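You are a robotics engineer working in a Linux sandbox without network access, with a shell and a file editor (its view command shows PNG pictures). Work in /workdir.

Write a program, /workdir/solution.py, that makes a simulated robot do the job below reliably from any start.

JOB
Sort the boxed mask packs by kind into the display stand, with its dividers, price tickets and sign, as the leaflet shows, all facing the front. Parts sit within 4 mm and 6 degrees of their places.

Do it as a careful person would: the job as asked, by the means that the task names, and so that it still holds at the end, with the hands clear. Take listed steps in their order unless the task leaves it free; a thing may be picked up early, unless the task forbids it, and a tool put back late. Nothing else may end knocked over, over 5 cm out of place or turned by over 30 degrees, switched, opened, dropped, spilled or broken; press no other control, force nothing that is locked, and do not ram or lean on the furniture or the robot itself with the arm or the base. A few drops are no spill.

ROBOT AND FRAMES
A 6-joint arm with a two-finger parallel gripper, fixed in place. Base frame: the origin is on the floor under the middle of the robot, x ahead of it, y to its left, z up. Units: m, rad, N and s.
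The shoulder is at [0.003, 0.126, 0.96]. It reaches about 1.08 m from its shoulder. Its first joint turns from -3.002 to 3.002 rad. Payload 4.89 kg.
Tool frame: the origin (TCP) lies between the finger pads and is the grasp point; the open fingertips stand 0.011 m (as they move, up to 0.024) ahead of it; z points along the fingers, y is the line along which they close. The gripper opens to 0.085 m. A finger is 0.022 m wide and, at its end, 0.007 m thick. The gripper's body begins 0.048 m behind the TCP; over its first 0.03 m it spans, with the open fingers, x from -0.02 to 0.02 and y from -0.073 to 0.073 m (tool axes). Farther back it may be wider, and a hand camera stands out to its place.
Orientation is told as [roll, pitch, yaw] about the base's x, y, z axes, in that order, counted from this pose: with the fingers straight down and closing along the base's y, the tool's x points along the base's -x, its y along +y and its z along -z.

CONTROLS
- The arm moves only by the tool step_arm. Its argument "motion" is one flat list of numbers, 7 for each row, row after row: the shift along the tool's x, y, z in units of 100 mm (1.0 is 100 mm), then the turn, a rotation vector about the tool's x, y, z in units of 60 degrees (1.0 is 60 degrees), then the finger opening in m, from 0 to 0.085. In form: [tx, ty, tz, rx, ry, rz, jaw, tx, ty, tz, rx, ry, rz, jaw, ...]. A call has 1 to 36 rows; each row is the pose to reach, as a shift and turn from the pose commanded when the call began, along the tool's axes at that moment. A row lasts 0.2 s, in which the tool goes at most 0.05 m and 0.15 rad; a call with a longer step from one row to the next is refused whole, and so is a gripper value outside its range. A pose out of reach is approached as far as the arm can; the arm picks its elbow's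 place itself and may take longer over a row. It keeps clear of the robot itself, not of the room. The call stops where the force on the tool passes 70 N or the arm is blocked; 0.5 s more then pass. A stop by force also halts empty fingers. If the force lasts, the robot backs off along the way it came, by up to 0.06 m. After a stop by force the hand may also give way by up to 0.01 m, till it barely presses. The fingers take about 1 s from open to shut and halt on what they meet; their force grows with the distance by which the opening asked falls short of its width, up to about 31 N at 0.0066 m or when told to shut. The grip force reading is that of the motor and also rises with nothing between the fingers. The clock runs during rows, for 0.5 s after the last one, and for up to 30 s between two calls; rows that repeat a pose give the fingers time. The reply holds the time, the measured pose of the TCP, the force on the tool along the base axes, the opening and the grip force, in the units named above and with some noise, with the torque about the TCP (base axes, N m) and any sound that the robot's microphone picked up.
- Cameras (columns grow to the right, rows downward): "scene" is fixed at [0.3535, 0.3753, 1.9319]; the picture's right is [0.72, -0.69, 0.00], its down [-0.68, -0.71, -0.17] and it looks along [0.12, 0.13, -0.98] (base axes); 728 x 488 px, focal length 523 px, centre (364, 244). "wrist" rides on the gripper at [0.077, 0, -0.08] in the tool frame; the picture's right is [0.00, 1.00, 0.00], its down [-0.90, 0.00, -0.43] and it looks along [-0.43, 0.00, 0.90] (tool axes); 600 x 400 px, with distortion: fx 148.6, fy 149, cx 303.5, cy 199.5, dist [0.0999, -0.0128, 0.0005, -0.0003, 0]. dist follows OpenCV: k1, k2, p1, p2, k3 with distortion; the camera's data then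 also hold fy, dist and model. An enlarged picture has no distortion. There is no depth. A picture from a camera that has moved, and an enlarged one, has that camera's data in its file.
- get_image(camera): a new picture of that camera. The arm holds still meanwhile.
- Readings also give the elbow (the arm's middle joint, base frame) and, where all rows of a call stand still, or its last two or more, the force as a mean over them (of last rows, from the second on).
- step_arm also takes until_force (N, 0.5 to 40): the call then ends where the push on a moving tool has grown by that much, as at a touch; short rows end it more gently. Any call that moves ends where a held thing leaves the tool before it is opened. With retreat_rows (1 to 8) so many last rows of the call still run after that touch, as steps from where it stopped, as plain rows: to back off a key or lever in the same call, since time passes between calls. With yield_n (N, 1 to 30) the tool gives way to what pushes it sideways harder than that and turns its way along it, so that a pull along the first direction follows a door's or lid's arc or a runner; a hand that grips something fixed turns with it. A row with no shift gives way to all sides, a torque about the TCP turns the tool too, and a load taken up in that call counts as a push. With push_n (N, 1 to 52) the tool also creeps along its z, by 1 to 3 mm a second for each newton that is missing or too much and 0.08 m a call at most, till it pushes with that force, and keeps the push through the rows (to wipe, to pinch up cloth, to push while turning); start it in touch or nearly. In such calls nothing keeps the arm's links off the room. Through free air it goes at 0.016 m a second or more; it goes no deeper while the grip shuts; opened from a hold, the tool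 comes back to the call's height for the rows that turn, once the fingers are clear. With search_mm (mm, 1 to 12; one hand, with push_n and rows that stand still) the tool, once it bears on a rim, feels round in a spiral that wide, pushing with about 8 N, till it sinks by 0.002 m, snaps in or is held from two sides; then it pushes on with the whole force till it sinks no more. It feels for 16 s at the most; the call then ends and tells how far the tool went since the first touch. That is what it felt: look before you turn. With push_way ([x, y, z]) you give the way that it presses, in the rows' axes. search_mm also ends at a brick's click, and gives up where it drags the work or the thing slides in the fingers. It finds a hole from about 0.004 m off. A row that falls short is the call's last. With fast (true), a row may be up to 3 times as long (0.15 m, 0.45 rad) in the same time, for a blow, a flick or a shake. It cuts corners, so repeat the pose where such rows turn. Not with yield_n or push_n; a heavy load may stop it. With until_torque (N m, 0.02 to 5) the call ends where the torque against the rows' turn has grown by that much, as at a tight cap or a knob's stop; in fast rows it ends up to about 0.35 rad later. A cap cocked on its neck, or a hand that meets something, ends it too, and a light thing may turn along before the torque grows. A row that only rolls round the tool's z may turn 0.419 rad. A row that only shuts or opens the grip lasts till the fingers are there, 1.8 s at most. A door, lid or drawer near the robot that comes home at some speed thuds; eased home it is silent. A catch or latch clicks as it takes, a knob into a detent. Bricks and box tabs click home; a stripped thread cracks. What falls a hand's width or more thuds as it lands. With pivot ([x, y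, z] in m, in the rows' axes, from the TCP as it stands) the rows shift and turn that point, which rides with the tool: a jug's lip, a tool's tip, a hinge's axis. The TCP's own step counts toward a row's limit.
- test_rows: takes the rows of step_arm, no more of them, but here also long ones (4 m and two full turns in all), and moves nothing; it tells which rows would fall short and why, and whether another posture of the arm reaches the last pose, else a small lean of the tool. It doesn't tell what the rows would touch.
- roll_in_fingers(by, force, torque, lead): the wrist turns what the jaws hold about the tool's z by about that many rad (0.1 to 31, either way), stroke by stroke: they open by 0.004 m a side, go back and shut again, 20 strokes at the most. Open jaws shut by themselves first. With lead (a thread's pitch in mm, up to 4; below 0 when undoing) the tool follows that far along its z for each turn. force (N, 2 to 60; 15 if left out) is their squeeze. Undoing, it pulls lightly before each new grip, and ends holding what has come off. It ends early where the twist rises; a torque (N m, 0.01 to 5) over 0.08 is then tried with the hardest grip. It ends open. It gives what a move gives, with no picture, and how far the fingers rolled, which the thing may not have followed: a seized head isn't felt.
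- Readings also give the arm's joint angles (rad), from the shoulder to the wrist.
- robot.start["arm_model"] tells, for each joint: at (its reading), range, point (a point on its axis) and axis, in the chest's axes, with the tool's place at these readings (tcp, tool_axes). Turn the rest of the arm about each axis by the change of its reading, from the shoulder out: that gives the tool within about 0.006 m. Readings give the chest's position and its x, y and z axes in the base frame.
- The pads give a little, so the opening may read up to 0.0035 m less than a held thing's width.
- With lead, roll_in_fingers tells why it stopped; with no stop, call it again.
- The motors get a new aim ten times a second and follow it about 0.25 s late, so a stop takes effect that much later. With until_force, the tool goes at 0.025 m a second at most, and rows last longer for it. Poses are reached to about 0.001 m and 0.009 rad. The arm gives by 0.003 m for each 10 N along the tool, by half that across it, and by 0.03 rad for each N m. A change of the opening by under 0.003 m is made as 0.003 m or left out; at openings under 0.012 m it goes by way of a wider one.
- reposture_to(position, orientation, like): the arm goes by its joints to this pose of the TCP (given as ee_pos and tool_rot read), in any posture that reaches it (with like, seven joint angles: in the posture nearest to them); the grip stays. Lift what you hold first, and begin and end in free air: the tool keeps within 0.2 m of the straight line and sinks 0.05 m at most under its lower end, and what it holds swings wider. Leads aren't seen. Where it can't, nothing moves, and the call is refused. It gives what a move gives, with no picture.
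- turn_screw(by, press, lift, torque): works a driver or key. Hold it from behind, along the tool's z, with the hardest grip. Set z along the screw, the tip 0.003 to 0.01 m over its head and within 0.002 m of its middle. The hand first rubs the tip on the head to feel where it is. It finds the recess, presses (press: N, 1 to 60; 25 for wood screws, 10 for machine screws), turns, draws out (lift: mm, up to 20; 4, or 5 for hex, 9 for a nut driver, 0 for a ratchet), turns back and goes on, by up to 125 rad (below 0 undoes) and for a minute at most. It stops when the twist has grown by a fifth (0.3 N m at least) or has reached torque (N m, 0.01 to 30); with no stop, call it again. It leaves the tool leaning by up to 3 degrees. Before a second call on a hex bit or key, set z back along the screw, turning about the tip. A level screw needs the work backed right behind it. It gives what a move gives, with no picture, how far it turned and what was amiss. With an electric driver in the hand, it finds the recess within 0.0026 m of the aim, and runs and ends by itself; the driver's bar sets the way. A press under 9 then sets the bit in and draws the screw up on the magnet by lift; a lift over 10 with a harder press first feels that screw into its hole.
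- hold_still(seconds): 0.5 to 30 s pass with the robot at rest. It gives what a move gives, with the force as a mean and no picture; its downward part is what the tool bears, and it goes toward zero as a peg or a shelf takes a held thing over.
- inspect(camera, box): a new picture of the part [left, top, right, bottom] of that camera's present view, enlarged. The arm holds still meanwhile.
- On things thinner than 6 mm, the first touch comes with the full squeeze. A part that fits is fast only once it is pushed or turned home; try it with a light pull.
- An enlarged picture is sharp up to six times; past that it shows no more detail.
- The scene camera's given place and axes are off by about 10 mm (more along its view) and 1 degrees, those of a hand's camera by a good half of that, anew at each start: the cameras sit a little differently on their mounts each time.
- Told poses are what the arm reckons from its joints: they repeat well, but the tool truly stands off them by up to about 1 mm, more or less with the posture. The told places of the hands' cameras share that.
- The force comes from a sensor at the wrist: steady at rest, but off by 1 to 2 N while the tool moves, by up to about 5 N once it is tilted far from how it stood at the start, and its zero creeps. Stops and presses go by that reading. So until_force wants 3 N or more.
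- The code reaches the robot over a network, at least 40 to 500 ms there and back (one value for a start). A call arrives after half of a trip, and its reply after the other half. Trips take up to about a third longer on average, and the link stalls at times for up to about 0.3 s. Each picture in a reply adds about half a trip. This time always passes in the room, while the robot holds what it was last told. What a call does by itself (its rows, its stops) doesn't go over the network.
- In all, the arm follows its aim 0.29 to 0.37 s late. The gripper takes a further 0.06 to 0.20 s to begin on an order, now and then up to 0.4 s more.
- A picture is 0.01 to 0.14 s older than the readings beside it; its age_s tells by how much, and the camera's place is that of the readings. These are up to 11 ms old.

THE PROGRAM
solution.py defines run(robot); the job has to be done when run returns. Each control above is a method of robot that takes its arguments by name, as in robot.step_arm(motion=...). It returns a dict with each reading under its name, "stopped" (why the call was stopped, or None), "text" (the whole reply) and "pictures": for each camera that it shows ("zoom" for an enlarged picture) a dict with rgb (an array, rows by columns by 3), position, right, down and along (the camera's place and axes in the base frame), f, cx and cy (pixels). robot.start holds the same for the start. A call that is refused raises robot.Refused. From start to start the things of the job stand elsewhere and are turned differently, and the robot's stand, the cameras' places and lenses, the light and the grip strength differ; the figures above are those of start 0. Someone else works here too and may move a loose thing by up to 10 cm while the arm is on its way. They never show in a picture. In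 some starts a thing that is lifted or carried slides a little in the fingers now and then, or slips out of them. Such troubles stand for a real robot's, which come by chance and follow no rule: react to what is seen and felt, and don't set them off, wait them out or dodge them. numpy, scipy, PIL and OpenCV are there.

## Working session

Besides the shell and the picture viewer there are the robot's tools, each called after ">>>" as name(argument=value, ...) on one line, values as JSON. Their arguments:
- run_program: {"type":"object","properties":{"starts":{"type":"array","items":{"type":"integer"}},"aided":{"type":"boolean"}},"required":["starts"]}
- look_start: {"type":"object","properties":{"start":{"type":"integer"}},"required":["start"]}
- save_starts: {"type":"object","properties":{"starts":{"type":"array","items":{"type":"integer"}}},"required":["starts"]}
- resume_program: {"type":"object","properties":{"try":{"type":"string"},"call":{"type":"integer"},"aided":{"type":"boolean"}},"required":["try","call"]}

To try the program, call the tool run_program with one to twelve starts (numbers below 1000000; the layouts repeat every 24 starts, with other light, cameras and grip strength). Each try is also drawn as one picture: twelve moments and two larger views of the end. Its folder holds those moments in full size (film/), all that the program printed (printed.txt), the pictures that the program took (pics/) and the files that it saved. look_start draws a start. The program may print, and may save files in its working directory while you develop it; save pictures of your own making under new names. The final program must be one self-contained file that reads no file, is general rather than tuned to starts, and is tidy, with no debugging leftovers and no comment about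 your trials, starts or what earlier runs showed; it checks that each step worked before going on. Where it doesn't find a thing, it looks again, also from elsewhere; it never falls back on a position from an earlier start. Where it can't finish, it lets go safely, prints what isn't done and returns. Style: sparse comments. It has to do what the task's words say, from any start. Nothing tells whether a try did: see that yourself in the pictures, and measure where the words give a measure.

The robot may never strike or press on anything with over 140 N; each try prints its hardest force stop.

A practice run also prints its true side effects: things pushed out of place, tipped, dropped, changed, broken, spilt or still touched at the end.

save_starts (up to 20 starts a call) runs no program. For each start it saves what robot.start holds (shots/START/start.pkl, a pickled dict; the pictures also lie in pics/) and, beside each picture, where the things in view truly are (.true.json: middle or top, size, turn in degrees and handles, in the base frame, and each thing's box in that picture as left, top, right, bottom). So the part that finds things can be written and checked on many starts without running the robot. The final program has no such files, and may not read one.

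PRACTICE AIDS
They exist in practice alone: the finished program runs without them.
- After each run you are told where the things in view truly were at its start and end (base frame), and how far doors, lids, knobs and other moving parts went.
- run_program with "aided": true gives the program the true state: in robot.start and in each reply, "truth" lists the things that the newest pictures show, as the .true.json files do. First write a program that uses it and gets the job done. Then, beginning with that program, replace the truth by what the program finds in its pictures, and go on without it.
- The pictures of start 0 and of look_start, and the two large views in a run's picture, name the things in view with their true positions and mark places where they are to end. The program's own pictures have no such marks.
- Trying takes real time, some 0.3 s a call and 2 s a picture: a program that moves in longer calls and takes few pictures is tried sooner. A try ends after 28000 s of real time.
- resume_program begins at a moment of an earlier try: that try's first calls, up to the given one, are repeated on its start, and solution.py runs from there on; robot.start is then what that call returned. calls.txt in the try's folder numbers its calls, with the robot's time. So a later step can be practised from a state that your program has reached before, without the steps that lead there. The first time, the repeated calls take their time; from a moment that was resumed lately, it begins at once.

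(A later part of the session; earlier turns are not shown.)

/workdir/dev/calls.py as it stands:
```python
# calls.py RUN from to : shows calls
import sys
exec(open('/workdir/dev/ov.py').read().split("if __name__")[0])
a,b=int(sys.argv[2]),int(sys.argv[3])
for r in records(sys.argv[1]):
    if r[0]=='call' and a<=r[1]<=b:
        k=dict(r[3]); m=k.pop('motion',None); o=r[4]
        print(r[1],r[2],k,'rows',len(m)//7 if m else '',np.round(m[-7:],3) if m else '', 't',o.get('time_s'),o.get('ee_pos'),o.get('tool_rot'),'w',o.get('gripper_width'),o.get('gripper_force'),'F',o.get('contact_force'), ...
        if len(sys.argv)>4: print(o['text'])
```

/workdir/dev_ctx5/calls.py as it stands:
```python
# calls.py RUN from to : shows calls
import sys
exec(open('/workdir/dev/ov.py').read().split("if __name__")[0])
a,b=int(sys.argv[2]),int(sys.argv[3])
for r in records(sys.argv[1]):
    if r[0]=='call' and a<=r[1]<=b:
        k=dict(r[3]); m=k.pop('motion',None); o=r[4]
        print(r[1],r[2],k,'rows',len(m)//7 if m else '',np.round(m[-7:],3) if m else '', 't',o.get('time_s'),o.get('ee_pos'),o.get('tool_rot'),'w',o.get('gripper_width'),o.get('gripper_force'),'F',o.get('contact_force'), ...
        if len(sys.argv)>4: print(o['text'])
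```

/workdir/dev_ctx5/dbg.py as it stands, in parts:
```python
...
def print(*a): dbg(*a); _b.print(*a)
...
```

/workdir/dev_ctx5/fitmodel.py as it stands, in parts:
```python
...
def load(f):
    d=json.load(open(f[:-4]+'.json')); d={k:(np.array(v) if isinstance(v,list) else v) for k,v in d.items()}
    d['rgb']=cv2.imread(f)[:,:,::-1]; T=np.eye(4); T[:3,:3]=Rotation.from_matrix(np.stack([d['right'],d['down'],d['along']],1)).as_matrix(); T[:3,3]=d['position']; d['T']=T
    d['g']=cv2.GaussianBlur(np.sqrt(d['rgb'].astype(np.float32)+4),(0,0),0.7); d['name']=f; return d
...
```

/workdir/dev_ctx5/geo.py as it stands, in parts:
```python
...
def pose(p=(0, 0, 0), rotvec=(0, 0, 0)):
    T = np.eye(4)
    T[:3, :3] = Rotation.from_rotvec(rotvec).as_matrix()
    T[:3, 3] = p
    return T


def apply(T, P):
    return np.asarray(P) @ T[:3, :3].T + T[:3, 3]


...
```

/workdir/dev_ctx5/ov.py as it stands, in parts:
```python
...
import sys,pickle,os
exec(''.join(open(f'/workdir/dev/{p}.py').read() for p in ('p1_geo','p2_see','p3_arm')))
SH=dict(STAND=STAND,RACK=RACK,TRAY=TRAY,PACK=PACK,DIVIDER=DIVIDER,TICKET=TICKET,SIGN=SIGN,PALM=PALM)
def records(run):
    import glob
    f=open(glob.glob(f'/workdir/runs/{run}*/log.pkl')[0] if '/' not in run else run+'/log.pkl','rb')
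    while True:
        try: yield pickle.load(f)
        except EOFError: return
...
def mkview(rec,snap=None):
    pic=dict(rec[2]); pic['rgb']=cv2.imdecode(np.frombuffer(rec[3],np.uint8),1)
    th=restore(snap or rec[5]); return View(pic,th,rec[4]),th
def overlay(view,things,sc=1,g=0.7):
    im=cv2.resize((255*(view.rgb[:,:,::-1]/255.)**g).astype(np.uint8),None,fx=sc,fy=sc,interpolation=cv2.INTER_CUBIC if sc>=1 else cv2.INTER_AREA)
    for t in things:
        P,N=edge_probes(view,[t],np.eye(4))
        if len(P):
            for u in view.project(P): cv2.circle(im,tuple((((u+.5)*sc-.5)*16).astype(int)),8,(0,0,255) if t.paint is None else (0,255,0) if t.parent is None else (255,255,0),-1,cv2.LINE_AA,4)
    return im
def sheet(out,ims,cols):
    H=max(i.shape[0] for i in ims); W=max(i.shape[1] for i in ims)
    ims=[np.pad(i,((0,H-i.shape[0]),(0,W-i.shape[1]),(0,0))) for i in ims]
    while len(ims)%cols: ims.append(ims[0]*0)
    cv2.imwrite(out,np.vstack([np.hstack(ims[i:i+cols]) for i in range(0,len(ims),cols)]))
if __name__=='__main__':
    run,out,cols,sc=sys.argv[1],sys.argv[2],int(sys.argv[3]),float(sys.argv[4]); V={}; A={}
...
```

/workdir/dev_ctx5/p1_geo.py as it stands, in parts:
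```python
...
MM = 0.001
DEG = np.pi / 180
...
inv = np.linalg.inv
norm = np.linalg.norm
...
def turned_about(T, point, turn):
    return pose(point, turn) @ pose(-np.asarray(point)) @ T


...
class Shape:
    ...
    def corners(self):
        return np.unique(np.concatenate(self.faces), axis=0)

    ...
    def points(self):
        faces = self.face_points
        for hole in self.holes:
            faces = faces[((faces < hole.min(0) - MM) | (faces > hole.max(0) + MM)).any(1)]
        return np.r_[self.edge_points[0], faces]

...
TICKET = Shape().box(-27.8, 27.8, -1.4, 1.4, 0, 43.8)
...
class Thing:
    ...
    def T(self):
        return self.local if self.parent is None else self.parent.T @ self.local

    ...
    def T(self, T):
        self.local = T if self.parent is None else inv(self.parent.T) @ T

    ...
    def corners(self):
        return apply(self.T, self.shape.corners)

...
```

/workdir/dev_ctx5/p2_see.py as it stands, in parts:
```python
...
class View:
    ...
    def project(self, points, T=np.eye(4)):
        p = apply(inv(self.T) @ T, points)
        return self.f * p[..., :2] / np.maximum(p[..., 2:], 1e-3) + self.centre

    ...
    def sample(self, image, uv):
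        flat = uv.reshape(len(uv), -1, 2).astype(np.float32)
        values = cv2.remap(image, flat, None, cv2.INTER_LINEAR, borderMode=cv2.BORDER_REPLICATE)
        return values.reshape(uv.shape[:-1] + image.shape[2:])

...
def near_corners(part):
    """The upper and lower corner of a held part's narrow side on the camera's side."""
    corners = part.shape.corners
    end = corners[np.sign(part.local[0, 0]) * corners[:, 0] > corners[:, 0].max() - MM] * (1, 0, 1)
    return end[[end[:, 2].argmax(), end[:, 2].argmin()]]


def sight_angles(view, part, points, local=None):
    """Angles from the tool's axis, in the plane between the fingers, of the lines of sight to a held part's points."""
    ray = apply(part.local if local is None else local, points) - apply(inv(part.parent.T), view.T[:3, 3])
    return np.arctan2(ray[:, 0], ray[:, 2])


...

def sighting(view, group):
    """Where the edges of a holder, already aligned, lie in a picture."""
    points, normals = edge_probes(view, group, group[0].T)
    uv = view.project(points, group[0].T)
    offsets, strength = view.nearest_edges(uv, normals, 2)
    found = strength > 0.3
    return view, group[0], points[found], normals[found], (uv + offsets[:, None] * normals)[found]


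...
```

View /workdir/tmp/a.png

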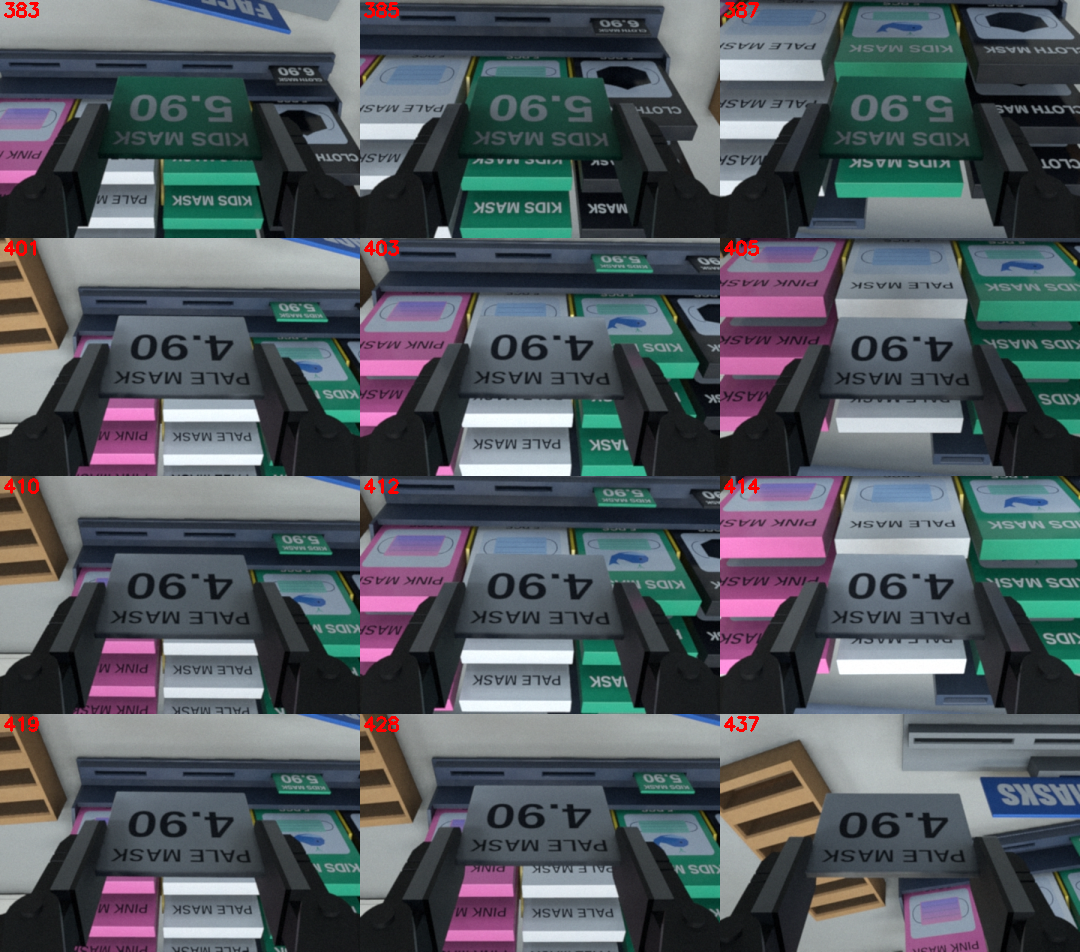

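```bash
cd /workdir; for s in 5 15 16 18 19; do grep -A1 "align ticket.* f=[5-9][0-9][0-9]" runs/019_start$s/dbg.txt | grep -B1 "^   slide" | grep align | cut -c4-110 | head -9 | sed "s/^/$s /"; done
```

```text
15 [v169 align ticket20 f=515] 0.82 d=-0.0 -0.7 1.1 -3.1 0.1 0.2 TRUE-EST -0.1 -1.0 -1.3 0.1 tilt 1/3.1
15 [v177 align ticket20 f=515] 0.87 d=-0.5 0.2 -5.3 -6.1 0.8 0.2 TRUE-EST -0.9 -0.8 0.3 -0.1 tilt 7/6.1
16 [v172 align ticket23 f=529] 0.40 d=-0.1 2.3 3.9 4.2 0.1 0.7 TRUE-EST 1.2 3.9 -7.1 0.9 tilt 25/4.4
16 [v178 align ticket23 f=529] 0.36 d=0.0 -6.0 -5.2 -9.0 -0.1 0.3 TRUE-EST 1.3 7.7 3.3 1.5 tilt 25/8.2
16 [v200 align ticket23 f=529] 0.90 d=0.3 -0.9 -0.4 -2.0 -0.1 -0.2 TRUE-EST -0.7 -2.4 -0.0 -179.8 tilt 179/2.2
16 [v206 align ticket23 f=524] 0.91 d=0.0 0.6 -0.4 0.2 -0.1 -0.4 TRUE-EST 0.8 1.1 0.1 -179.9 tilt 179/0.4
18 [v126 align ticket21 f=537] 0.89 d=0.1 1.0 -0.5 -1.1 0.1 0.2 TRUE-EST 1.1 -1.2 1.0 -0.2 tilt 1/0.4
19 [v632 align ticket20 f=537] 0.81 d=0.3 -0.2 -0.1 -1.4 -0.2 0.1 TRUE-EST -1.2 -0.3 0.3 -0.1 tilt 1/1.9
```

```bash
cd /workdir; cat > dev/gdata.py <<'E'
# collects gauge cases: gdata.py RUNS -> tmp/gauge_RUN.pkl
import sys,glob,re; sys.path.insert(0,'/workdir/dev')
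from ov import *
for run in sys.argv[1:]:
    out=[]
    for d in sorted(glob.glob(f'/workdir/runs/{run}_*')):
        V={}; T={}; truth=None
        for r in records(d):
            if r[0]=='view': V[r[1]]=r; T[r[1]]=truth
            elif r[0]=='call': truth=r[4].get('truth')
        ns=[n for n in V if any(s[3]==0 for s in V[n][5])]
        for n in ns:
            if n+1 in ns and n+2 in ns and len({(round(V[m][2]['f']),round(V[m][2]['cx']),round(V[m][2]['cy'])) for m in (n,n+1,n+2)})<=2 and abs(V[n][2]['f']-V[n+2][2]['f'])<8 and abs(V[n][2]['f']-V[n+1][2]['f'])<8:
                if out and out[-1][0]==d[14:] and n-out[-1][1]<3: continue
                out.append((d[14:],n,[V[n],V[n+1],V[n+2]],T[n+2]))
    if run=='019': out=[o for o in out if not (o[0].endswith('19') and 40<o[1]<530)]
    pickle.dump(out,open(f'/workdir/tmp/gauge_{run}.pkl','wb')); print(run,len(out))
E
python dev/gdata.py 018 019
python - <<'E'
p='/workdir/dev/p2_see.py'; s=open(p).read()
a=s.index('def sight_angles'); b=s.index('def sighting')
s=s[:a]+'''def sight_angles(view, part, points):
    """Angles from the tool's axis, in the plane between the fingers, of the lines of sight to points in its frame."""
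    ray = points - apply(inv(part.parent.T), view.T[:3, 3])
    return np.arctan2(ray[..., 0], ray[..., 2])


def slid(points, down, turn):
    """Points in the tool's frame after a slide along the fingers and a turn about the pads."""
    x, z = points[..., 0], points[..., 2] - 0.008
    return np.stack([x * np.cos(turn) + z * np.sin(turn), points[..., 1] + 0 * turn,
                     z * np.cos(turn) - x * np.sin(turn) + 0.008 + down], -1)


def gauge_slide(views, part):
    """How far a held part has slid and turned, from where its near corners show against several backgrounds.

    Going outward from the fingers, the part is plain but for the crease at its upper corner, and ends in an edge.
    """
    top, foot = near_corners(part)
    down, turn = np.meshgrid(np.arange(-8, 25, 0.5) * MM, np.arange(-16, 16, 0.1) * DEG)
    creases, feet = [sight_angles(views[0], part, slid(apply(part.local, corner), down, turn)) for corner in (top, foot)]
    outward = np.sign(top[0]) * np.array([MM, 0, 0])
    while np.diff(sight_angles(views[0], part, apply(part.local, [top, foot]))) < 0.05:
        foot = foot + 2 * outward
    path = np.concatenate([np.linspace(top - 10 * outward, top, 50), np.linspace(top, foot, 50),
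                           np.linspace(foot, foot + 45 * outward, 50)])
    known = sight_angles(views[0], part, apply(part.local, path))
    angles = np.arange(known[0], known[-1], 1 / views[0].f)
    middle = np.stack([np.interp(angles, known, column) for column in path.T], 1)
    across = np.linspace(-0.4, 0.4, 21)[:, None] * (0, part.shape.corners[:, 1].max(), 0)
    ends, apart = np.maximum(creases, feet), feet - creases > 8 / views[0].f
    prior = 0.12 * np.log1p((down / np.where(down > 0, 0.004, 0.002)) ** 2) + 0.12 * np.log1p((turn / (2 * DEG)) ** 2)
    scores = []
    for veer in np.linspace(-1.5, 1.5, 7):
        line = middle + np.linspace(0.3, 1, len(middle))[:, None] * (0, veer * MM, 0)
        strips = np.array([view.sample(view.rgb.astype(np.float32), view.project(line[:, None] + across, part.T)).mean(1)
                           for view in views])
        slopes = gaussian_filter1d(strips, 1.5, axis=1, order=1)
        slopes = norm(slopes - median_filter(slopes, (1, 21, 1)), axis=2)
        strength = slopes ** 2 / (slopes ** 2 + max(4 * np.median(slopes), 2) ** 2)
        peaks = np.where(slopes == maximum_filter1d(slopes, 7, axis=1), strength, 0)
        edge = gaussian_filter1d((peaks.mean(0) + peaks.max(0)) / 2, 2) * 5
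        changing = np.ptp(np.log(strips.mean(2) + 8), axis=0)
        clutter = np.cumsum(np.clip(peaks.max(0) - 0.3, 0, 1) + 0.1 * np.clip(changing - 0.3, 0, 0.5))
        margin = 5 / views[0].f
        inside = np.interp(ends - margin, angles, clutter) - apart * (
            np.interp(creases + margin, angles, clutter) - np.interp(creases - margin, angles, clutter))
        scores.append(2 * np.interp(ends, angles, edge, 0, 0) + apart * np.interp(creases, angles, edge, 0, 0) - inside)
    score = np.max(scores, 0) - prior
    best = np.unravel_index(score.argmax(), score.shape)
    return down[best], turn[best], score[best]


'''+s[b:]
open(p,'w').write(s)
E
cat > dev/t_gauge.py <<'E'
import sys,glob; sys.path.insert(0,'/workdir/dev')
from ov import *
def cases(runs):
    for run in runs:
        for d,n,recs,truth in pickle.load(open(f'/workdir/tmp/gauge_{run}.pkl','rb')):
            vs=[mkview(r) for r in recs]; th=vs[-1][1]; p=[t for t in th if t.parent is th[0]][0]; views=[v for v,_ in vs]
            for v in views: v.T=views[-1].T
            yield d,n,views,p,truth
def true_off(p,truth):
    c=apply(p.T,p.shape.middle); x=min(truth or [dict(centre=c+1,tilt=0)],key=lambda x:norm(c-x['centre']))
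    e=(x['centre']-c)@p.T[:3,:3]/MM
    return (e,x['tilt']) if norm(e)<35 else None
if __name__=='__main__':
    ims=[];errs=[];k=0;odd=[]
    for d,n,views,p,truth in cases(sys.argv[1].split(',')):
        if p.shape is TICKET: continue
        t0=true_off(p,truth); down,turn,score=gauge_slide(views,p); k+=1
        p.local=pose((0,0,down))@turned_about(p.local,(0,0,.008),(0,turn,0)); t=true_off(p,truth)
        line=f'{d[4:]} v{n} {p.paint} down {down*1000:.1f} turn {turn/DEG:.1f} s {score:.2f}'
        if t: errs.append([*t[0],t[1]-np.arccos(min(1,p.T[2,2]))/DEG]); line+=f' err {np.round(errs[-1],1)}'
        bad=(t and (abs(t[0][0])>2.6 or abs(t[0][2])>4.5 or abs(errs[-1][3])>2.5)) or score<0.9 or abs(turn)>8*DEG
        if bad or f'{d[9:]}:{n}' in sys.argv[2:]:
            print(line); im=overlay(views[0],[p],0.6)[:,110:250]; im2=overlay(views[2],[p],0.6)[:,110:250]; im=np.hstack([im,im2]); cv2.putText(im,f'{d[9:]}:{n}',(3,16),0,0.5,(0,0,255),2); ims.append(im)
    print(k,len(errs),np.round(np.mean(errs,0),1),np.round(np.std(errs,0),1))
    if ims: sheet('/workdir/tmp/a.png',ims[:16],4)
E
time python dev/t_gauge.py 018,019 19:37
```

```text
018 27
019 144
Still running in the background as job /tmp/bash_jobs.1000/77950147217d (pid 6063).
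```

```bash
cd /workdir; cat /tmp/bash_jobs.1000/77950147217d/stdout /tmp/bash_jobs.1000/77950147217d/stderr; top -bn1 | head -12 | tail -6
```

```text
018 27
019 144
  PID USER      PR  NI    VIRT    RES    SHR S  %CPU  %MEM     TIME+ COMMAND
 6071 agent     20   0  676760 281104  55372 R  99.3   6.9   9:48.58 python3.13
    1 root      10 -10   66104  13940   9956 S   0.0   0.3   2:03.22 process_a+
    2 root      20   0       0      0      0 S   0.0   0.0   0:00.00 kthreadd
    3 root      20   0       0      0      0 S   0.0   0.0   0:00.00 pool_work+
    4 root       0 -20       0      0      0 I   0.0   0.0   0:00.00 kworker/R+
```

```bash
cd /workdir; kill -- -$(cat /tmp/bash_jobs.1000/77950147217d/pid); python - <<'E'
p='/workdir/dev/p2_see.py'; s=open(p).read()
a=s.index('def sight_angles'); b=s.index('def sighting')
s=s[:a]+'''def slid(down, turn):
    """The motion, in the tool's frame, of a part that slides along the fingers and turns about the pads."""
    return pose((0, 0, down)) @ turned_about(np.eye(4), (0, 0, 0.008), (0, turn, 0))


def gauge_slide(views, part):
    """How far a held part has slid and turned, from where its near corners show against several backgrounds.

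    Going outward from the fingers, the part is plain but for the crease at its upper corner, and ends in an edge.
    """
    hand, pixel = part.parent.T, 1 / views[0].f
    eye, corners = apply(inv(hand), views[0].T[:3, 3]), apply(part.local, near_corners(part))
    downs, turns = np.arange(-8, 25, 0.5) * MM, np.arange(-16, 16, 0.1) * DEG
    rays = np.array([apply(slid(0, turn), corners) for turn in turns]) - eye
    creases, feet = np.moveaxis(np.arctan2(rays[..., 0], rays[..., 2] + downs[:, None, None]), -1, 0)
    ends, apart = np.maximum(creases, feet), feet - creases > 8 * pixel
    top, foot = np.arctan2((corners - eye)[:, 0], (corners - eye)[:, 2])
    angles = np.arange(top - 0.1, max(top, foot) + 0.2, pixel)
    share = np.clip((angles - top) / max(foot - top, 0.05), 0, 1)
    depth = 1 / np.interp(share, (0, 1), 1 / (corners[:, 2] - eye[2]))
    middle = np.stack([eye[0] + depth * np.tan(angles), np.interp(depth + eye[2], *corners.T[:0:-1]), eye[2] + depth], 1)
    across = np.linspace(-0.4, 0.4, 21)[:, None] * (0, part.shape.corners[:, 1].max(), 0)
    scores = []
    for veer in np.linspace(-1.5, 1.5, 7):
        line = middle + (0.3 + 0.7 * share[:, None]) * (0, veer * MM, 0)
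        strips = np.array([view.sample(view.rgb.astype(np.float32), view.project(line[:, None] + across, hand)).mean(1)
                           for view in views])
        slopes = gaussian_filter1d(strips, 1.5, axis=1, order=1)
        slopes = norm(slopes - median_filter(slopes, (1, 21, 1)), axis=2)
        strength = slopes ** 2 / (slopes ** 2 + max(4 * np.median(slopes), 2) ** 2)
        peaks = np.where(slopes == maximum_filter1d(slopes, 7, axis=1), strength, 0)
        edge = 2.5 * gaussian_filter1d(peaks.mean(0) + peaks.max(0), 2)
        changing = np.ptp(np.log(strips.mean(2) + 8), axis=0)
        clutter = np.cumsum(np.clip(peaks.max(0) - 0.3, 0, 1) + 0.1 * np.clip(changing - 0.3, 0, 0.5))
        before, after, inside = [np.interp(at, angles, clutter) for at in (creases - 5 * pixel, creases + 5 * pixel, ends - 5 * pixel)]
        scores.append(2 * np.interp(ends, angles, edge, 0, 0) - inside + apart * (np.interp(creases, angles, edge, 0, 0) + after - before))
    rarity = np.log1p((downs[:, None] / np.where(downs > 0, 0.004, 0.002)[:, None]) ** 2) + np.log1p((turns / (2 * DEG)) ** 2)
    score = np.max(scores, 0) - 0.12 * rarity
    down, turn = np.unravel_index(score.argmax(), score.shape)
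    return downs[down], turns[turn], score.max()


'''+s[b:]
open(p,'w').write(s)
E
time timeout 300 python dev/t_gauge.py 018,019 19:37
```

```text
start15 v17 divider down 15.0 turn -16.0 s -0.24 err [ 0.  -0.  16.9 12.1]
start15 v21 divider down -2.5 turn -16.0 s -0.00 err [-3.6  0.9  2.8 19.2]
start15 v25 divider down -3.0 turn -15.9 s 0.21 err [-4.1  1.3  3.2 21.1]
start16 v77 pale down 1.0 turn 14.9 s 1.49 err [ 8.9  0.2 20.9 15.5]
start23 v60 pale down -0.5 turn 12.1 s 1.54
start5 v14 divider down -6.0 turn -14.5 s -1.83 err [-4.4 -0.7 -1.  24.5]
start5 v18 divider down -8.0 turn -16.0 s -0.55 err [-4.6 -1.2 -3.6 23. ]
start5 v22 divider down -2.0 turn -15.8 s -1.57 err [-3.3 -1.4  2.5 23.3]
start15 v79 pale down 0.5 turn 15.1 s 1.48
start16 v109 pink down 1.0 turn 12.7 s 1.60
start16 v272 sign down -0.5 turn -1.0 s 0.55 err [-11.6   0.3   3.4  14.8]
start18 v56 kids down 1.0 turn -4.4 s 1.17 err [ 5.3 -0.2 26.5 32.5]
start19 v37 cloth down -1.5 turn -0.4 s 2.07 err [ 1.5 -0.7 -5.6  1.7]
start19 v554 pink down -0.5 turn 14.0 s 1.46 err [ 9.9 -0.  17.  14.1]
start19 v558 pink down 0.5 turn -2.6 s 1.91 err [-11.8   0.6  -6.7  60.5]
start19 v567 pink down -6.5 turn -0.4 s 3.47 err [ -3.   -0.9  -4.9 179.8]
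start7 v53 kids down 1.5 turn 14.1 s 1.46 err [ 7.2  0.2 20.  11.8]
start7 v57 kids down 0.0 turn -6.2 s 1.70 err [-13.2  -0.1  -4.5  53.7]
start7 v61 kids down 9.0 turn 2.9 s 2.79 err [ 23.3  -0.  -10.9  25.2]
133 88 [ 0.4 -0.1  0.1  6. ] [ 4.   0.7  5.4 21.6]
real	0m6.393s
user	0m6.323s
sys	0m0.212s
```

View /workdir/tmp/a.png

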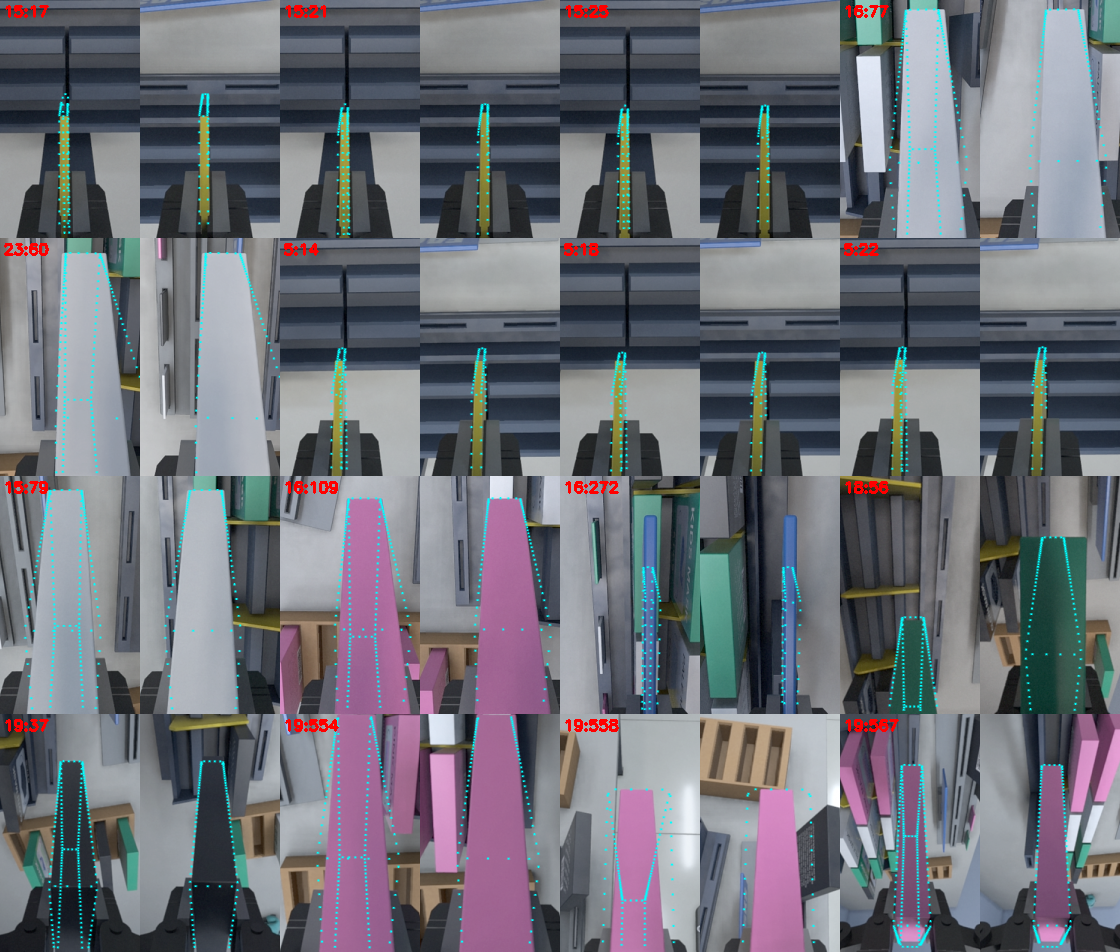

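```bash
cd /workdir; sed -i 's/np.arange(-16, 16, 0.1) \* DEG/np.arange(-45, 45, 0.1) * DEG/; s/angles = np.arange(top - 0.1, max(top, foot) + 0.2, pixel)/angles = np.arange(top - 0.1, max(top, foot) + 0.35, pixel)/' dev/p2_see.py; cat >> dev/t_gauge.py <<'E'
    e=np.array(errs); ok=np.abs(e[:,3])<6; print(ok.sum(),np.round(e[ok].mean(0),1),np.round(e[ok].std(0),1),np.round(np.abs(e[ok]).max(0),1))
E
sed -i 's/t0=true_off(p,truth); down/t0=true_off(p,truth); tl=np.arccos(min(1,p.T[2,2]))\/DEG; down/; s/bad=(t and/S.append((p.paint,round(down*1000,1),round(turn\/DEG,1),round(score,1))); bad=(t and/; s/ims=\[\];errs/S=[];ims=[];errs/' dev/t_gauge.py; cat >> dev/t_gauge.py <<'E'
    for kind in ('divider','cloth','kids','pale','pink','sign'): print(kind,' '.join(f'{d:g}/{t:g}/{s:g}' for k,d,t,s in S if k==kind))
E
timeout 300 python dev/t_gauge.py 018,019 | cut -c1-520
```

```text
start15 v17 divider down 13.0 turn -23.6 s 2.81 err [-0.1 -0.  12.8  4.5]
start15 v21 divider down -0.5 turn -20.7 s 1.62 err [-3.8  0.9  3.8 14.5]
start15 v25 divider down -1.0 turn -20.3 s 1.67 err [-4.2  1.3  4.2 16.7]
start16 v77 pale down 1.0 turn 14.9 s 1.49 err [ 8.9  0.2 20.9 15.5]
start23 v60 pale down -0.5 turn 12.1 s 1.54
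start5 v14 divider down 18.0 turn -26.2 s 2.95 err [ 1.2 -0.7 19.3 12.8]
start5 v18 divider down 0.5 turn -22.9 s 2.43 err [-4.  -1.2  3.3 16.1]
start5 v22 divider down 18.0 turn -25.8 s 2.52 err [ 1.8 -1.4 19.1 13.3]
start15 v79 pale down 0.5 turn 15.1 s 1.48
start16 v109 pink down 1.0 turn 12.7 s 1.60
start16 v272 sign down -0.5 turn -1.0 s 0.55 err [-11.6   0.3   3.4  14.8]
start18 v56 kids down 1.0 turn -4.4 s 1.17 err [ 5.3 -0.2 26.5 32.5]
start19 v37 cloth down -1.5 turn -0.4 s 2.07 err [ 1.5 -0.7 -5.6  1.7]
start19 v554 pink down -0.5 turn 14.0 s 1.46 err [ 9.9 -0.  17.  14.1]
start19 v558 pink down 0.5 turn -2.6 s 1.91 err [-11.8   0.6  -6.7  60.5]
start19 v567 pink down -6.5 turn -0.4 s 3.47 err [ -3.   -0.9  -4.9 179.8]
start7 v53 kids down 1.5 turn 14.1 s 1.46 err [ 7.2  0.2 20.  11.8]
start7 v57 kids down 0.0 turn -6.2 s 1.70 err [-13.2  -0.1  -4.5  53.7]
start7 v61 kids down 9.0 turn 2.9 s 2.79 err [ 23.3  -0.  -10.9  25.2]
133 88 [ 0.6 -0.1  0.5  5.5] [ 3.9  0.7  6.  21.3]
74 [ 0.6 -0.2 -0.9  0. ] [0.9 0.7 2.  0.7] [ 2.2  2.3 12.8  4.5]
divider 5.5/3.1/2.6 13/-23.6/2.8 -0.5/-20.7/1.6 -1/-20.3/1.7 6/2.8/2.6 4.5/5.9/3 18/-26.2/3 0.5/-22.9/2.4 18/-25.8/2.5 3.5/-3.8/2.9 5/1.9/2.7 0/-0.6/4.2 -0.5/-0.4/4.2 1.5/-0.5/2.9 5.5/-6.2/3.9 6.5/4.3/3.3 0.5/-0.5/2.9 0/-0.6/3.7 0.5/-0.4/5 4.5/-6.2/3.4 4.5/3.6/3.6 6/5.6/3.4 7/2.1/3.1 0/-0.6/3.7 -1/-0.6/3.7 0.5/-0.5/4.5 0/-0.8/3.7 0/-0.4/4.2 1/-0.2/3.9 4.5/-3.3/3.5 0/-0.7/3.4
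cloth 2/-6.8/1.7 4/6.8/3.2 2/-6.4/2.4 2.5/-5.1/3.4 3/-4.5/2.2 -1/0.3/3.8 3/-4.5/2.7 -0.5/-0.1/2 -2.5/0.3/3.6 -1.5/0.2/2.7 2.5/-4.5/3.1 0.5/0/2.4 -2/0/3.3 -1/0.2/3.1 -1/-0.1/2.6 -2/0.1/3.6 -1/0.2/4.1 -1.5/-0.4/2.1 -1/0.3/3.5 5.5/7.4/2.7 -1/0.1/3.4 -0.5/0.2/2.9 -1.5/-0.1/2.1 -2.5/0.4/3.2
kids 4.5/5.1/3.6 0/-2.5/2.7 2.5/-5.7/2.3 4/-6.4/3 6/-4.7/3.5 -2/-0.1/2.5 -0.5/0/3.2 -0.5/0.1/2.9 1/-0.1/2.9 4.5/-5.9/2.9 3.5/-4.8/1.8 -1/0.1/4.3 -1/0.1/2.2 1/-4.4/1.2 4/4.4/2.2 0/0.6/3.5 -0.5/-0.2/3.7 0/-0.3/3.2 0/0/3 -1/-0.1/3.3 1.5/14.1/1.5 0/-6.2/1.7 9/2.9/2.8 -8/-1.6/3.7 0/0/1.8 0/0/1.8 0/0/1.7 0/0/2.3 1.5/0.5/2.2 2.5/0.8/1.4 0/0/1.6 0/0/1.9 0.5/-1/3.1 0/0/1.2
pale 3/-4.9/2.5 1/14.9/1.5 -0.5/12.1/1.5 5/-5.5/2.5 1/0/3.7 0.5/15.1/1.5 0/1.2/1.8 0/-0.1/3.6 -0.5/0/3.9 3.5/-6.3/2.5 0.5/0.1/2.8 -1/-0.2/2.8 2/-4.6/2.3 3.5/-6.8/2.5 3.5/-5.1/3.4 0.5/-0.3/3.6 -1/-0.1/3.1 5.5/3.1/2.1 6/2.4/3 -0.5/-0.5/2.9 0.5/0/3.8
pink 3.5/-5.9/3.7 4/-3.8/2.6 0/0.1/2.9 2.5/-5.9/3 0.5/0.1/3.2 1/12.7/1.6 -0.5/-0.1/3.3 3.5/-5.1/2.6 5/5.9/2.4 4/-6.8/3.3 -2/0/3.2 3.5/-5.2/3 -0.5/0/2.9 -0.5/14/1.5 0.5/-2.6/1.9 -6.5/-0.4/3.5 -0.5/-0.1/2.5 3.5/-4.9/2.6 -1/-0.1/2.7
sign -0.5/-1/0.5 5/5.4/2.7 -2.5/0.3/3.7 -2.5/0.1/3.6
```

```bash
cd /workdir; awk '/DROPPED/{f=1} f' runs/019_start19/dbg.txt | grep -v "colour\|align rack\|align stand\|HELD" | awk '/align ticket/{l=$0; next} {if(l&&$1!="found")print l; l=""; print}' | cut -c1-150 | sed -n 1,200p | grep -n "" | sed -n '32,62p'
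```

```text
32:   [v635 align ticket20 f=319] 1.00 d=-0.1 -0.1 -0.1 1.2 -0.0 -0.1 TRUE-EST -1.3 0.6 0.3 0.3 tilt 0/1.0
33:grip 0.056 [0.3 0.2 1.1]
34:   [v638 align ticket20 f=481] 0.98 d=-0.3 1.5 -0.4 0.9 0.3 0.2 TRUE-EST 1.4 -1.2 0.4 -0.7 tilt 1/0.6
35:   slide [-0.3  1.5 -0.4  0.9  0.3  0.2]  TRUE-EST 1.4 -1.2 0.4 -0.7 tilt 1/0.6
36:   <call 1280 t=2180.7 F=[0.0, -0.3, 0.7] stopped in row 14: the force on the tool changed by as much as was asked; the commanded pose now lies on the
37:   mouth False -4 [ 0.  -0.3  0.7]
38:seated [-0.4  0.1  6.8 -0.2  0.2  0.3]  TRUE-EST 1.4 -0.8 1.2 -0.7 tilt 0/0.4
39:   [v640 align ticket20 f=726] 1.00 d=-0.4 0.1 1.1 0.7 0.0 0.4 TRUE-EST 1.6 -0.1 -1.6 0.2 tilt 0/0.6
40:   off [-0.4 -0.2  1.1  0.7  0.   0.4]
41:   print -1.0 [  nan 0.226 0.123]
42:   off [-0.4 -0.2  1.1  0.7  0.   0.4]
43:=== ticket pale stand [ 51. -81.  10.] grasp [ 0.    0.15 -0.99] -0.0
44:the rack had to be looked for
45:=== ticket pale stand [ 51. -81.  10.] grasp [ 0.    0.15 -0.99] -0.0
46:   [v644 align ticket23 f=325] 0.58 d=-1.6 0.3 0.0 -0.9 -0.0 0.1 TRUE-EST 3.7 -5.6 0.3 0.2 tilt 11/0.7
47:a ticket is not where it was
48:   found 0.46 None [158.  24.   9.  56. -81. -55.]  TRUE-EST 71.5 -1.0 17.3 -8.8 tilt 11/93.8
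49:LOST white price ticket stand frame [ 175. -227.   28.] from drop [ 4. -5. 29.] yaw 7 tilt 11
50:a ticket is not to be seen
51:   found 0.55 None [  34.  -15.   56.   15.  -83. -129.]  TRUE-EST -0.3 -10.4 -38.4 143.4 tilt 11/64.3
52:LOST white price ticket stand frame [ 175. -227.   28.] from drop [ 4. -5. 29.] yaw 7 tilt 11
53:a ticket is not to be seen
54:   found 0.3 None [ 74.  17.  29. 106.   4.   5.]  TRUE-EST -32.4 16.2 55.1 179.3 tilt 11/106.6
55:LOST white price ticket stand frame [ 175. -227.   28.] from drop [ 4. -5. 29.] yaw 7 tilt 11
56:a ticket is not to be seen
57:GAVE UP: ticket pale
58:=== ticket pink stand [153. -81.  10.] grasp [ 0.    0.15 -0.99] -0.0
59:   [v654 align ticket21 f=283] 1.00 d=0.2 -0.0 0.1 -0.6 -0.0 0.1 TRUE-EST 0.9 -1.1 0.6 0.2 tilt 0/0.1
60:grip 0.056 [ 1.1 -0.1  0.7]
61:   <call 1318 t=2319.4 F=[0.6, -1.1, 0.3] heard: thud
62:DROPPED pink
```

```bash
cd /workdir; grep -h "^   found" runs/01[89]*/dbg.txt | awk '{s=$2; p=$3; i=index($0,"TRUE-EST"); t=i?substr($0,i+9):"-"; print s,p,t}' | sort -r | awk '$1>0.6' | cut -c1-60 | paste - - | column -t -s$'\t' | head -30; grep -h "^   off" -B3 runs/019*/dbg.txt | grep "align" | grep -v "stand1\|rack2" | awk '{print $3,$5}' | sed 's/[0-9]* / /' | sort -k2,2n | head -8 | tr '\n' ';'
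```

```text
sign 0.73;divider 0.85;pack 0.85;pack 0.86;pack 0.87;pack 0.87;pack 0.87;pack 0.87;bash: column: command not found
```

```bash
cd /workdir; grep -n "fingers met" runs/019_start15/dbg.txt | head -3; n=$(grep -n "fingers met" runs/019_start15/dbg.txt | head -1 | cut -d: -f1); sed -n "$((n-9)),$((n))p" runs/019_start15/dbg.txt | cut -c1-160;  n=$(grep -n "way to a sign" runs/019_start15/dbg.txt | head -1 | cut -d: -f1); sed -n "$((n-4)),$((n))p" runs/019_start15/dbg.txt | cut -c1-160; grep LOST runs/019_start15/dbg.txt | tail -2
```

```text
621:the fingers met something on the way to a ticket
681:the fingers met something on the way to a ticket
747:the fingers met something on the way to a ticket
   [v183 align ticket23 f=377] 0.58 d=-3.8 -14.6 0.0 -12.0 -0.3 -17.9 TRUE-EST -1.2 -3.3 1.0 69.6 tilt 90/93.1
   [v183 align ticket23 f=377] 0.90 d=-0.5 -3.3 0.1 -1.6 0.5 -7.6 TRUE-EST -0.8 -0.7 0.9 13.3 tilt 90/91.4
   colour ticket pale 0.79
   found 0.9 None [96.  4. 27. 91.  8.  8.]  TRUE-EST -0.8 -1.4 0.9 -8.1 tilt 90/91.4
LOST white price ticket stand frame [ 110. -202.   26.] from drop [-42.  38.  26.] yaw 195 tilt 90
   print 1.0 [0.014 0.249 0.104]
=== ticket pale tray [ 0.  5. 43.] grasp [ 0.  1. -0.] -0.0
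   [v184 align ticket23 f=473] 0.94 d=0.1 0.1 0.2 0.1 -0.2 0.1 TRUE-EST 0.8 1.4 0.7 174.2 tilt 90/91.3
   <call 511 t=1059.2 F=[-0.2, -0.2, 3.1] stopped in row 3: the force on the tool changed by as much as was asked; the commanded pose now lies on the row's line
the fingers met something on the way to a ticket
   off [ 0.1 -0.7  1.4  0.9  0.3  0.3]
=== sign sign stand [  0.  82. 164.] grasp [-0.56  0.   -0.83] 0.8
   [v230 align rack2 f=245] 0.75 d=-0.3 -0.9 0.5 0.1 0.3 -0.0
   <call 633 t=1474.6 F=[0.6, -0.9, 1.3] stopped in row 3: the force on the tool changed by as much as was asked; the commanded pose now lies on the row's line,
the fingers met something on the way to a sign
LOST mask sign stand frame [  14. -175.   52.] from drop [-0.  3. 52.] yaw 5 tilt 4
LOST mask sign stand frame [  14. -175.   52.] from drop [-0.  3. 52.] yaw 5 tilt 4
```

```bash
cd /workdir; grep -h "^   found" runs/01[89]*/dbg.txt | awk '{s=$2; p=$3; i=index($0,"TRUE-EST"); t=i?substr($0,i+9):"-"; print s,p,t}' | sort -r | awk '$1>0.6 && $2=="None"' | cut -c1-50 | paste - - | head -14; python dev/calls.py 019_start15 509 512 | cut -c1-260;  python dev/calls.py 019_start15 631 634 | cut -c1-260; python dev/ov.py 019_start15 tmp/a.png 2 0.8 184 230
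```

```text
1.0 None 0.3 0.1 1.3 93.3 tilt 89/89.4	1.0 None -0.5 -0.5 -1.1 94.3 tilt 89/90.7
0.99 None 1.2 -0.9 0.6 -179.7 tilt 101/104.8	0.99 None -1.2 -0.6 1.6 115.6 tilt 90/89.8
0.97 None -1.7 -0.5 -1.4 50.2 tilt 90/89.5	0.96 None -1.6 -1.4 -0.7 62.4 tilt 80/99.9
0.93 None -1.3 -1.3 0.8 115.8 tilt 90/89.7	0.93 None -0.9 -1.3 0.1 144.2 tilt 90/89.0
0.93 None -0.6 -1.1 0.5 25.9 tilt 90/90.5	0.92 None 1.0 -1.2 -0.5 45.2 tilt 90/89.6
0.92 None -2.2 -3.5 -0.1 0.2 tilt 90/98.1	0.92 None -0.8 -1.1 0.3 37.3 tilt 90/90.3
0.92 None -0.6 -1.1 0.4 -18.5 tilt 90/90.5	0.91 None 0.7 -1.2 -0.4 -35.1 tilt 90/89.5
0.91 None -0.4 -1.1 1.0 -2.1 tilt 90/90.7	0.91 None -0.2 -1.1 0.8 -23.7 tilt 90/90.5
0.9 None -0.8 -1.4 0.9 -8.1 tilt 90/91.4	0.78 None 48.9 -95.9 -99.8 -6.6 tilt 0/132.5
0.78 None -0.6 5.0 1.3 89.9 tilt 90/89.8	0.76 None 2.0 5.0 -4.2 15.2 tilt 0/108.3
0.66 None -17.8 23.3 40.7 -49.5 tilt 0/94.6	0.63 None 72.5 -78.9 -23.6 -9.4 tilt 4/89.4
509 step_arm {} rows 6 [ 0.004  0.     1.019 -0.002  0.006  0.09   0.068] t 1057.0 [0.4102, 0.508, 0.868] [-0.007, 0.028, -2.15] w 0.0704 1.0 F [-0.3, -0.8, 3.3] [0.05, 0.12, 0.03] STOP None
510 inspect {'camera': 'wrist', 'box': [206, 122, 398, 249]} rows   t None None None w None None F None None STOP None
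511 step_arm {'until_force': 8} rows 6 [-0.018 -0.001  0.777 -0.003 -0.005 -0.     0.068] t 1059.2 [0.4099, 0.5091, 0.8547] [-0.004, 0.032, -2.148] w 0.0724 1.3 F [-0.2, -0.2, 3.1] [-0.01, 0.15, 0.01] STOP stopped in row 3: the force on the tool changed by as 
512 step_arm {} rows 33 [ 2.000e-03  1.810e-01 -1.591e+00  2.600e-02 -8.000e-03 -2.642e+00
  6.800e-02] t 1066.6 [0.4231, 0.496, 1.0128] [0.0, -0.007, 0.618] w 0.0684 0.0 F [-0.1, -0.3, -0.2] [0.02, 0.02, -0.01] STOP None
631 step_arm {} rows 26 [ 0.537  0.686  0.824 -0.679 -0.241 -1.438  0.016] t 1471.9 [0.416, 0.5493, 0.876] [-0.022, -0.599, 2.394] w 0.0156 0.1 F [0.5, -1.0, -1.1] [0.21, 0.15, -0.04] STOP None
632 inspect {'camera': 'wrist', 'box': [191, 0, 591, 267]} rows   t None None None w None None F None None STOP None
633 step_arm {'until_force': 8} rows 4 [ 0.274  0.005  0.407 -0.012 -0.006  0.011  0.016] t 1474.6 [0.4168, 0.55, 0.8512] [0.002, -0.606, 2.381] w 0.0156 0.2 F [0.6, -0.9, 1.3] [0.14, 0.14, -0.06] STOP stopped in row 3: the force on the tool changed by as much
634 step_arm {} rows 15 [-1.42   0.034 -1.322  0.027  0.578  0.081  0.016] t 1478.3 [0.384, 0.5764, 1.0411] [0.002, -0.004, 2.292] w 0.0156 0.1 F [-0.8, -1.0, -0.4] [0.13, -0.08, 0.0] STOP None
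```

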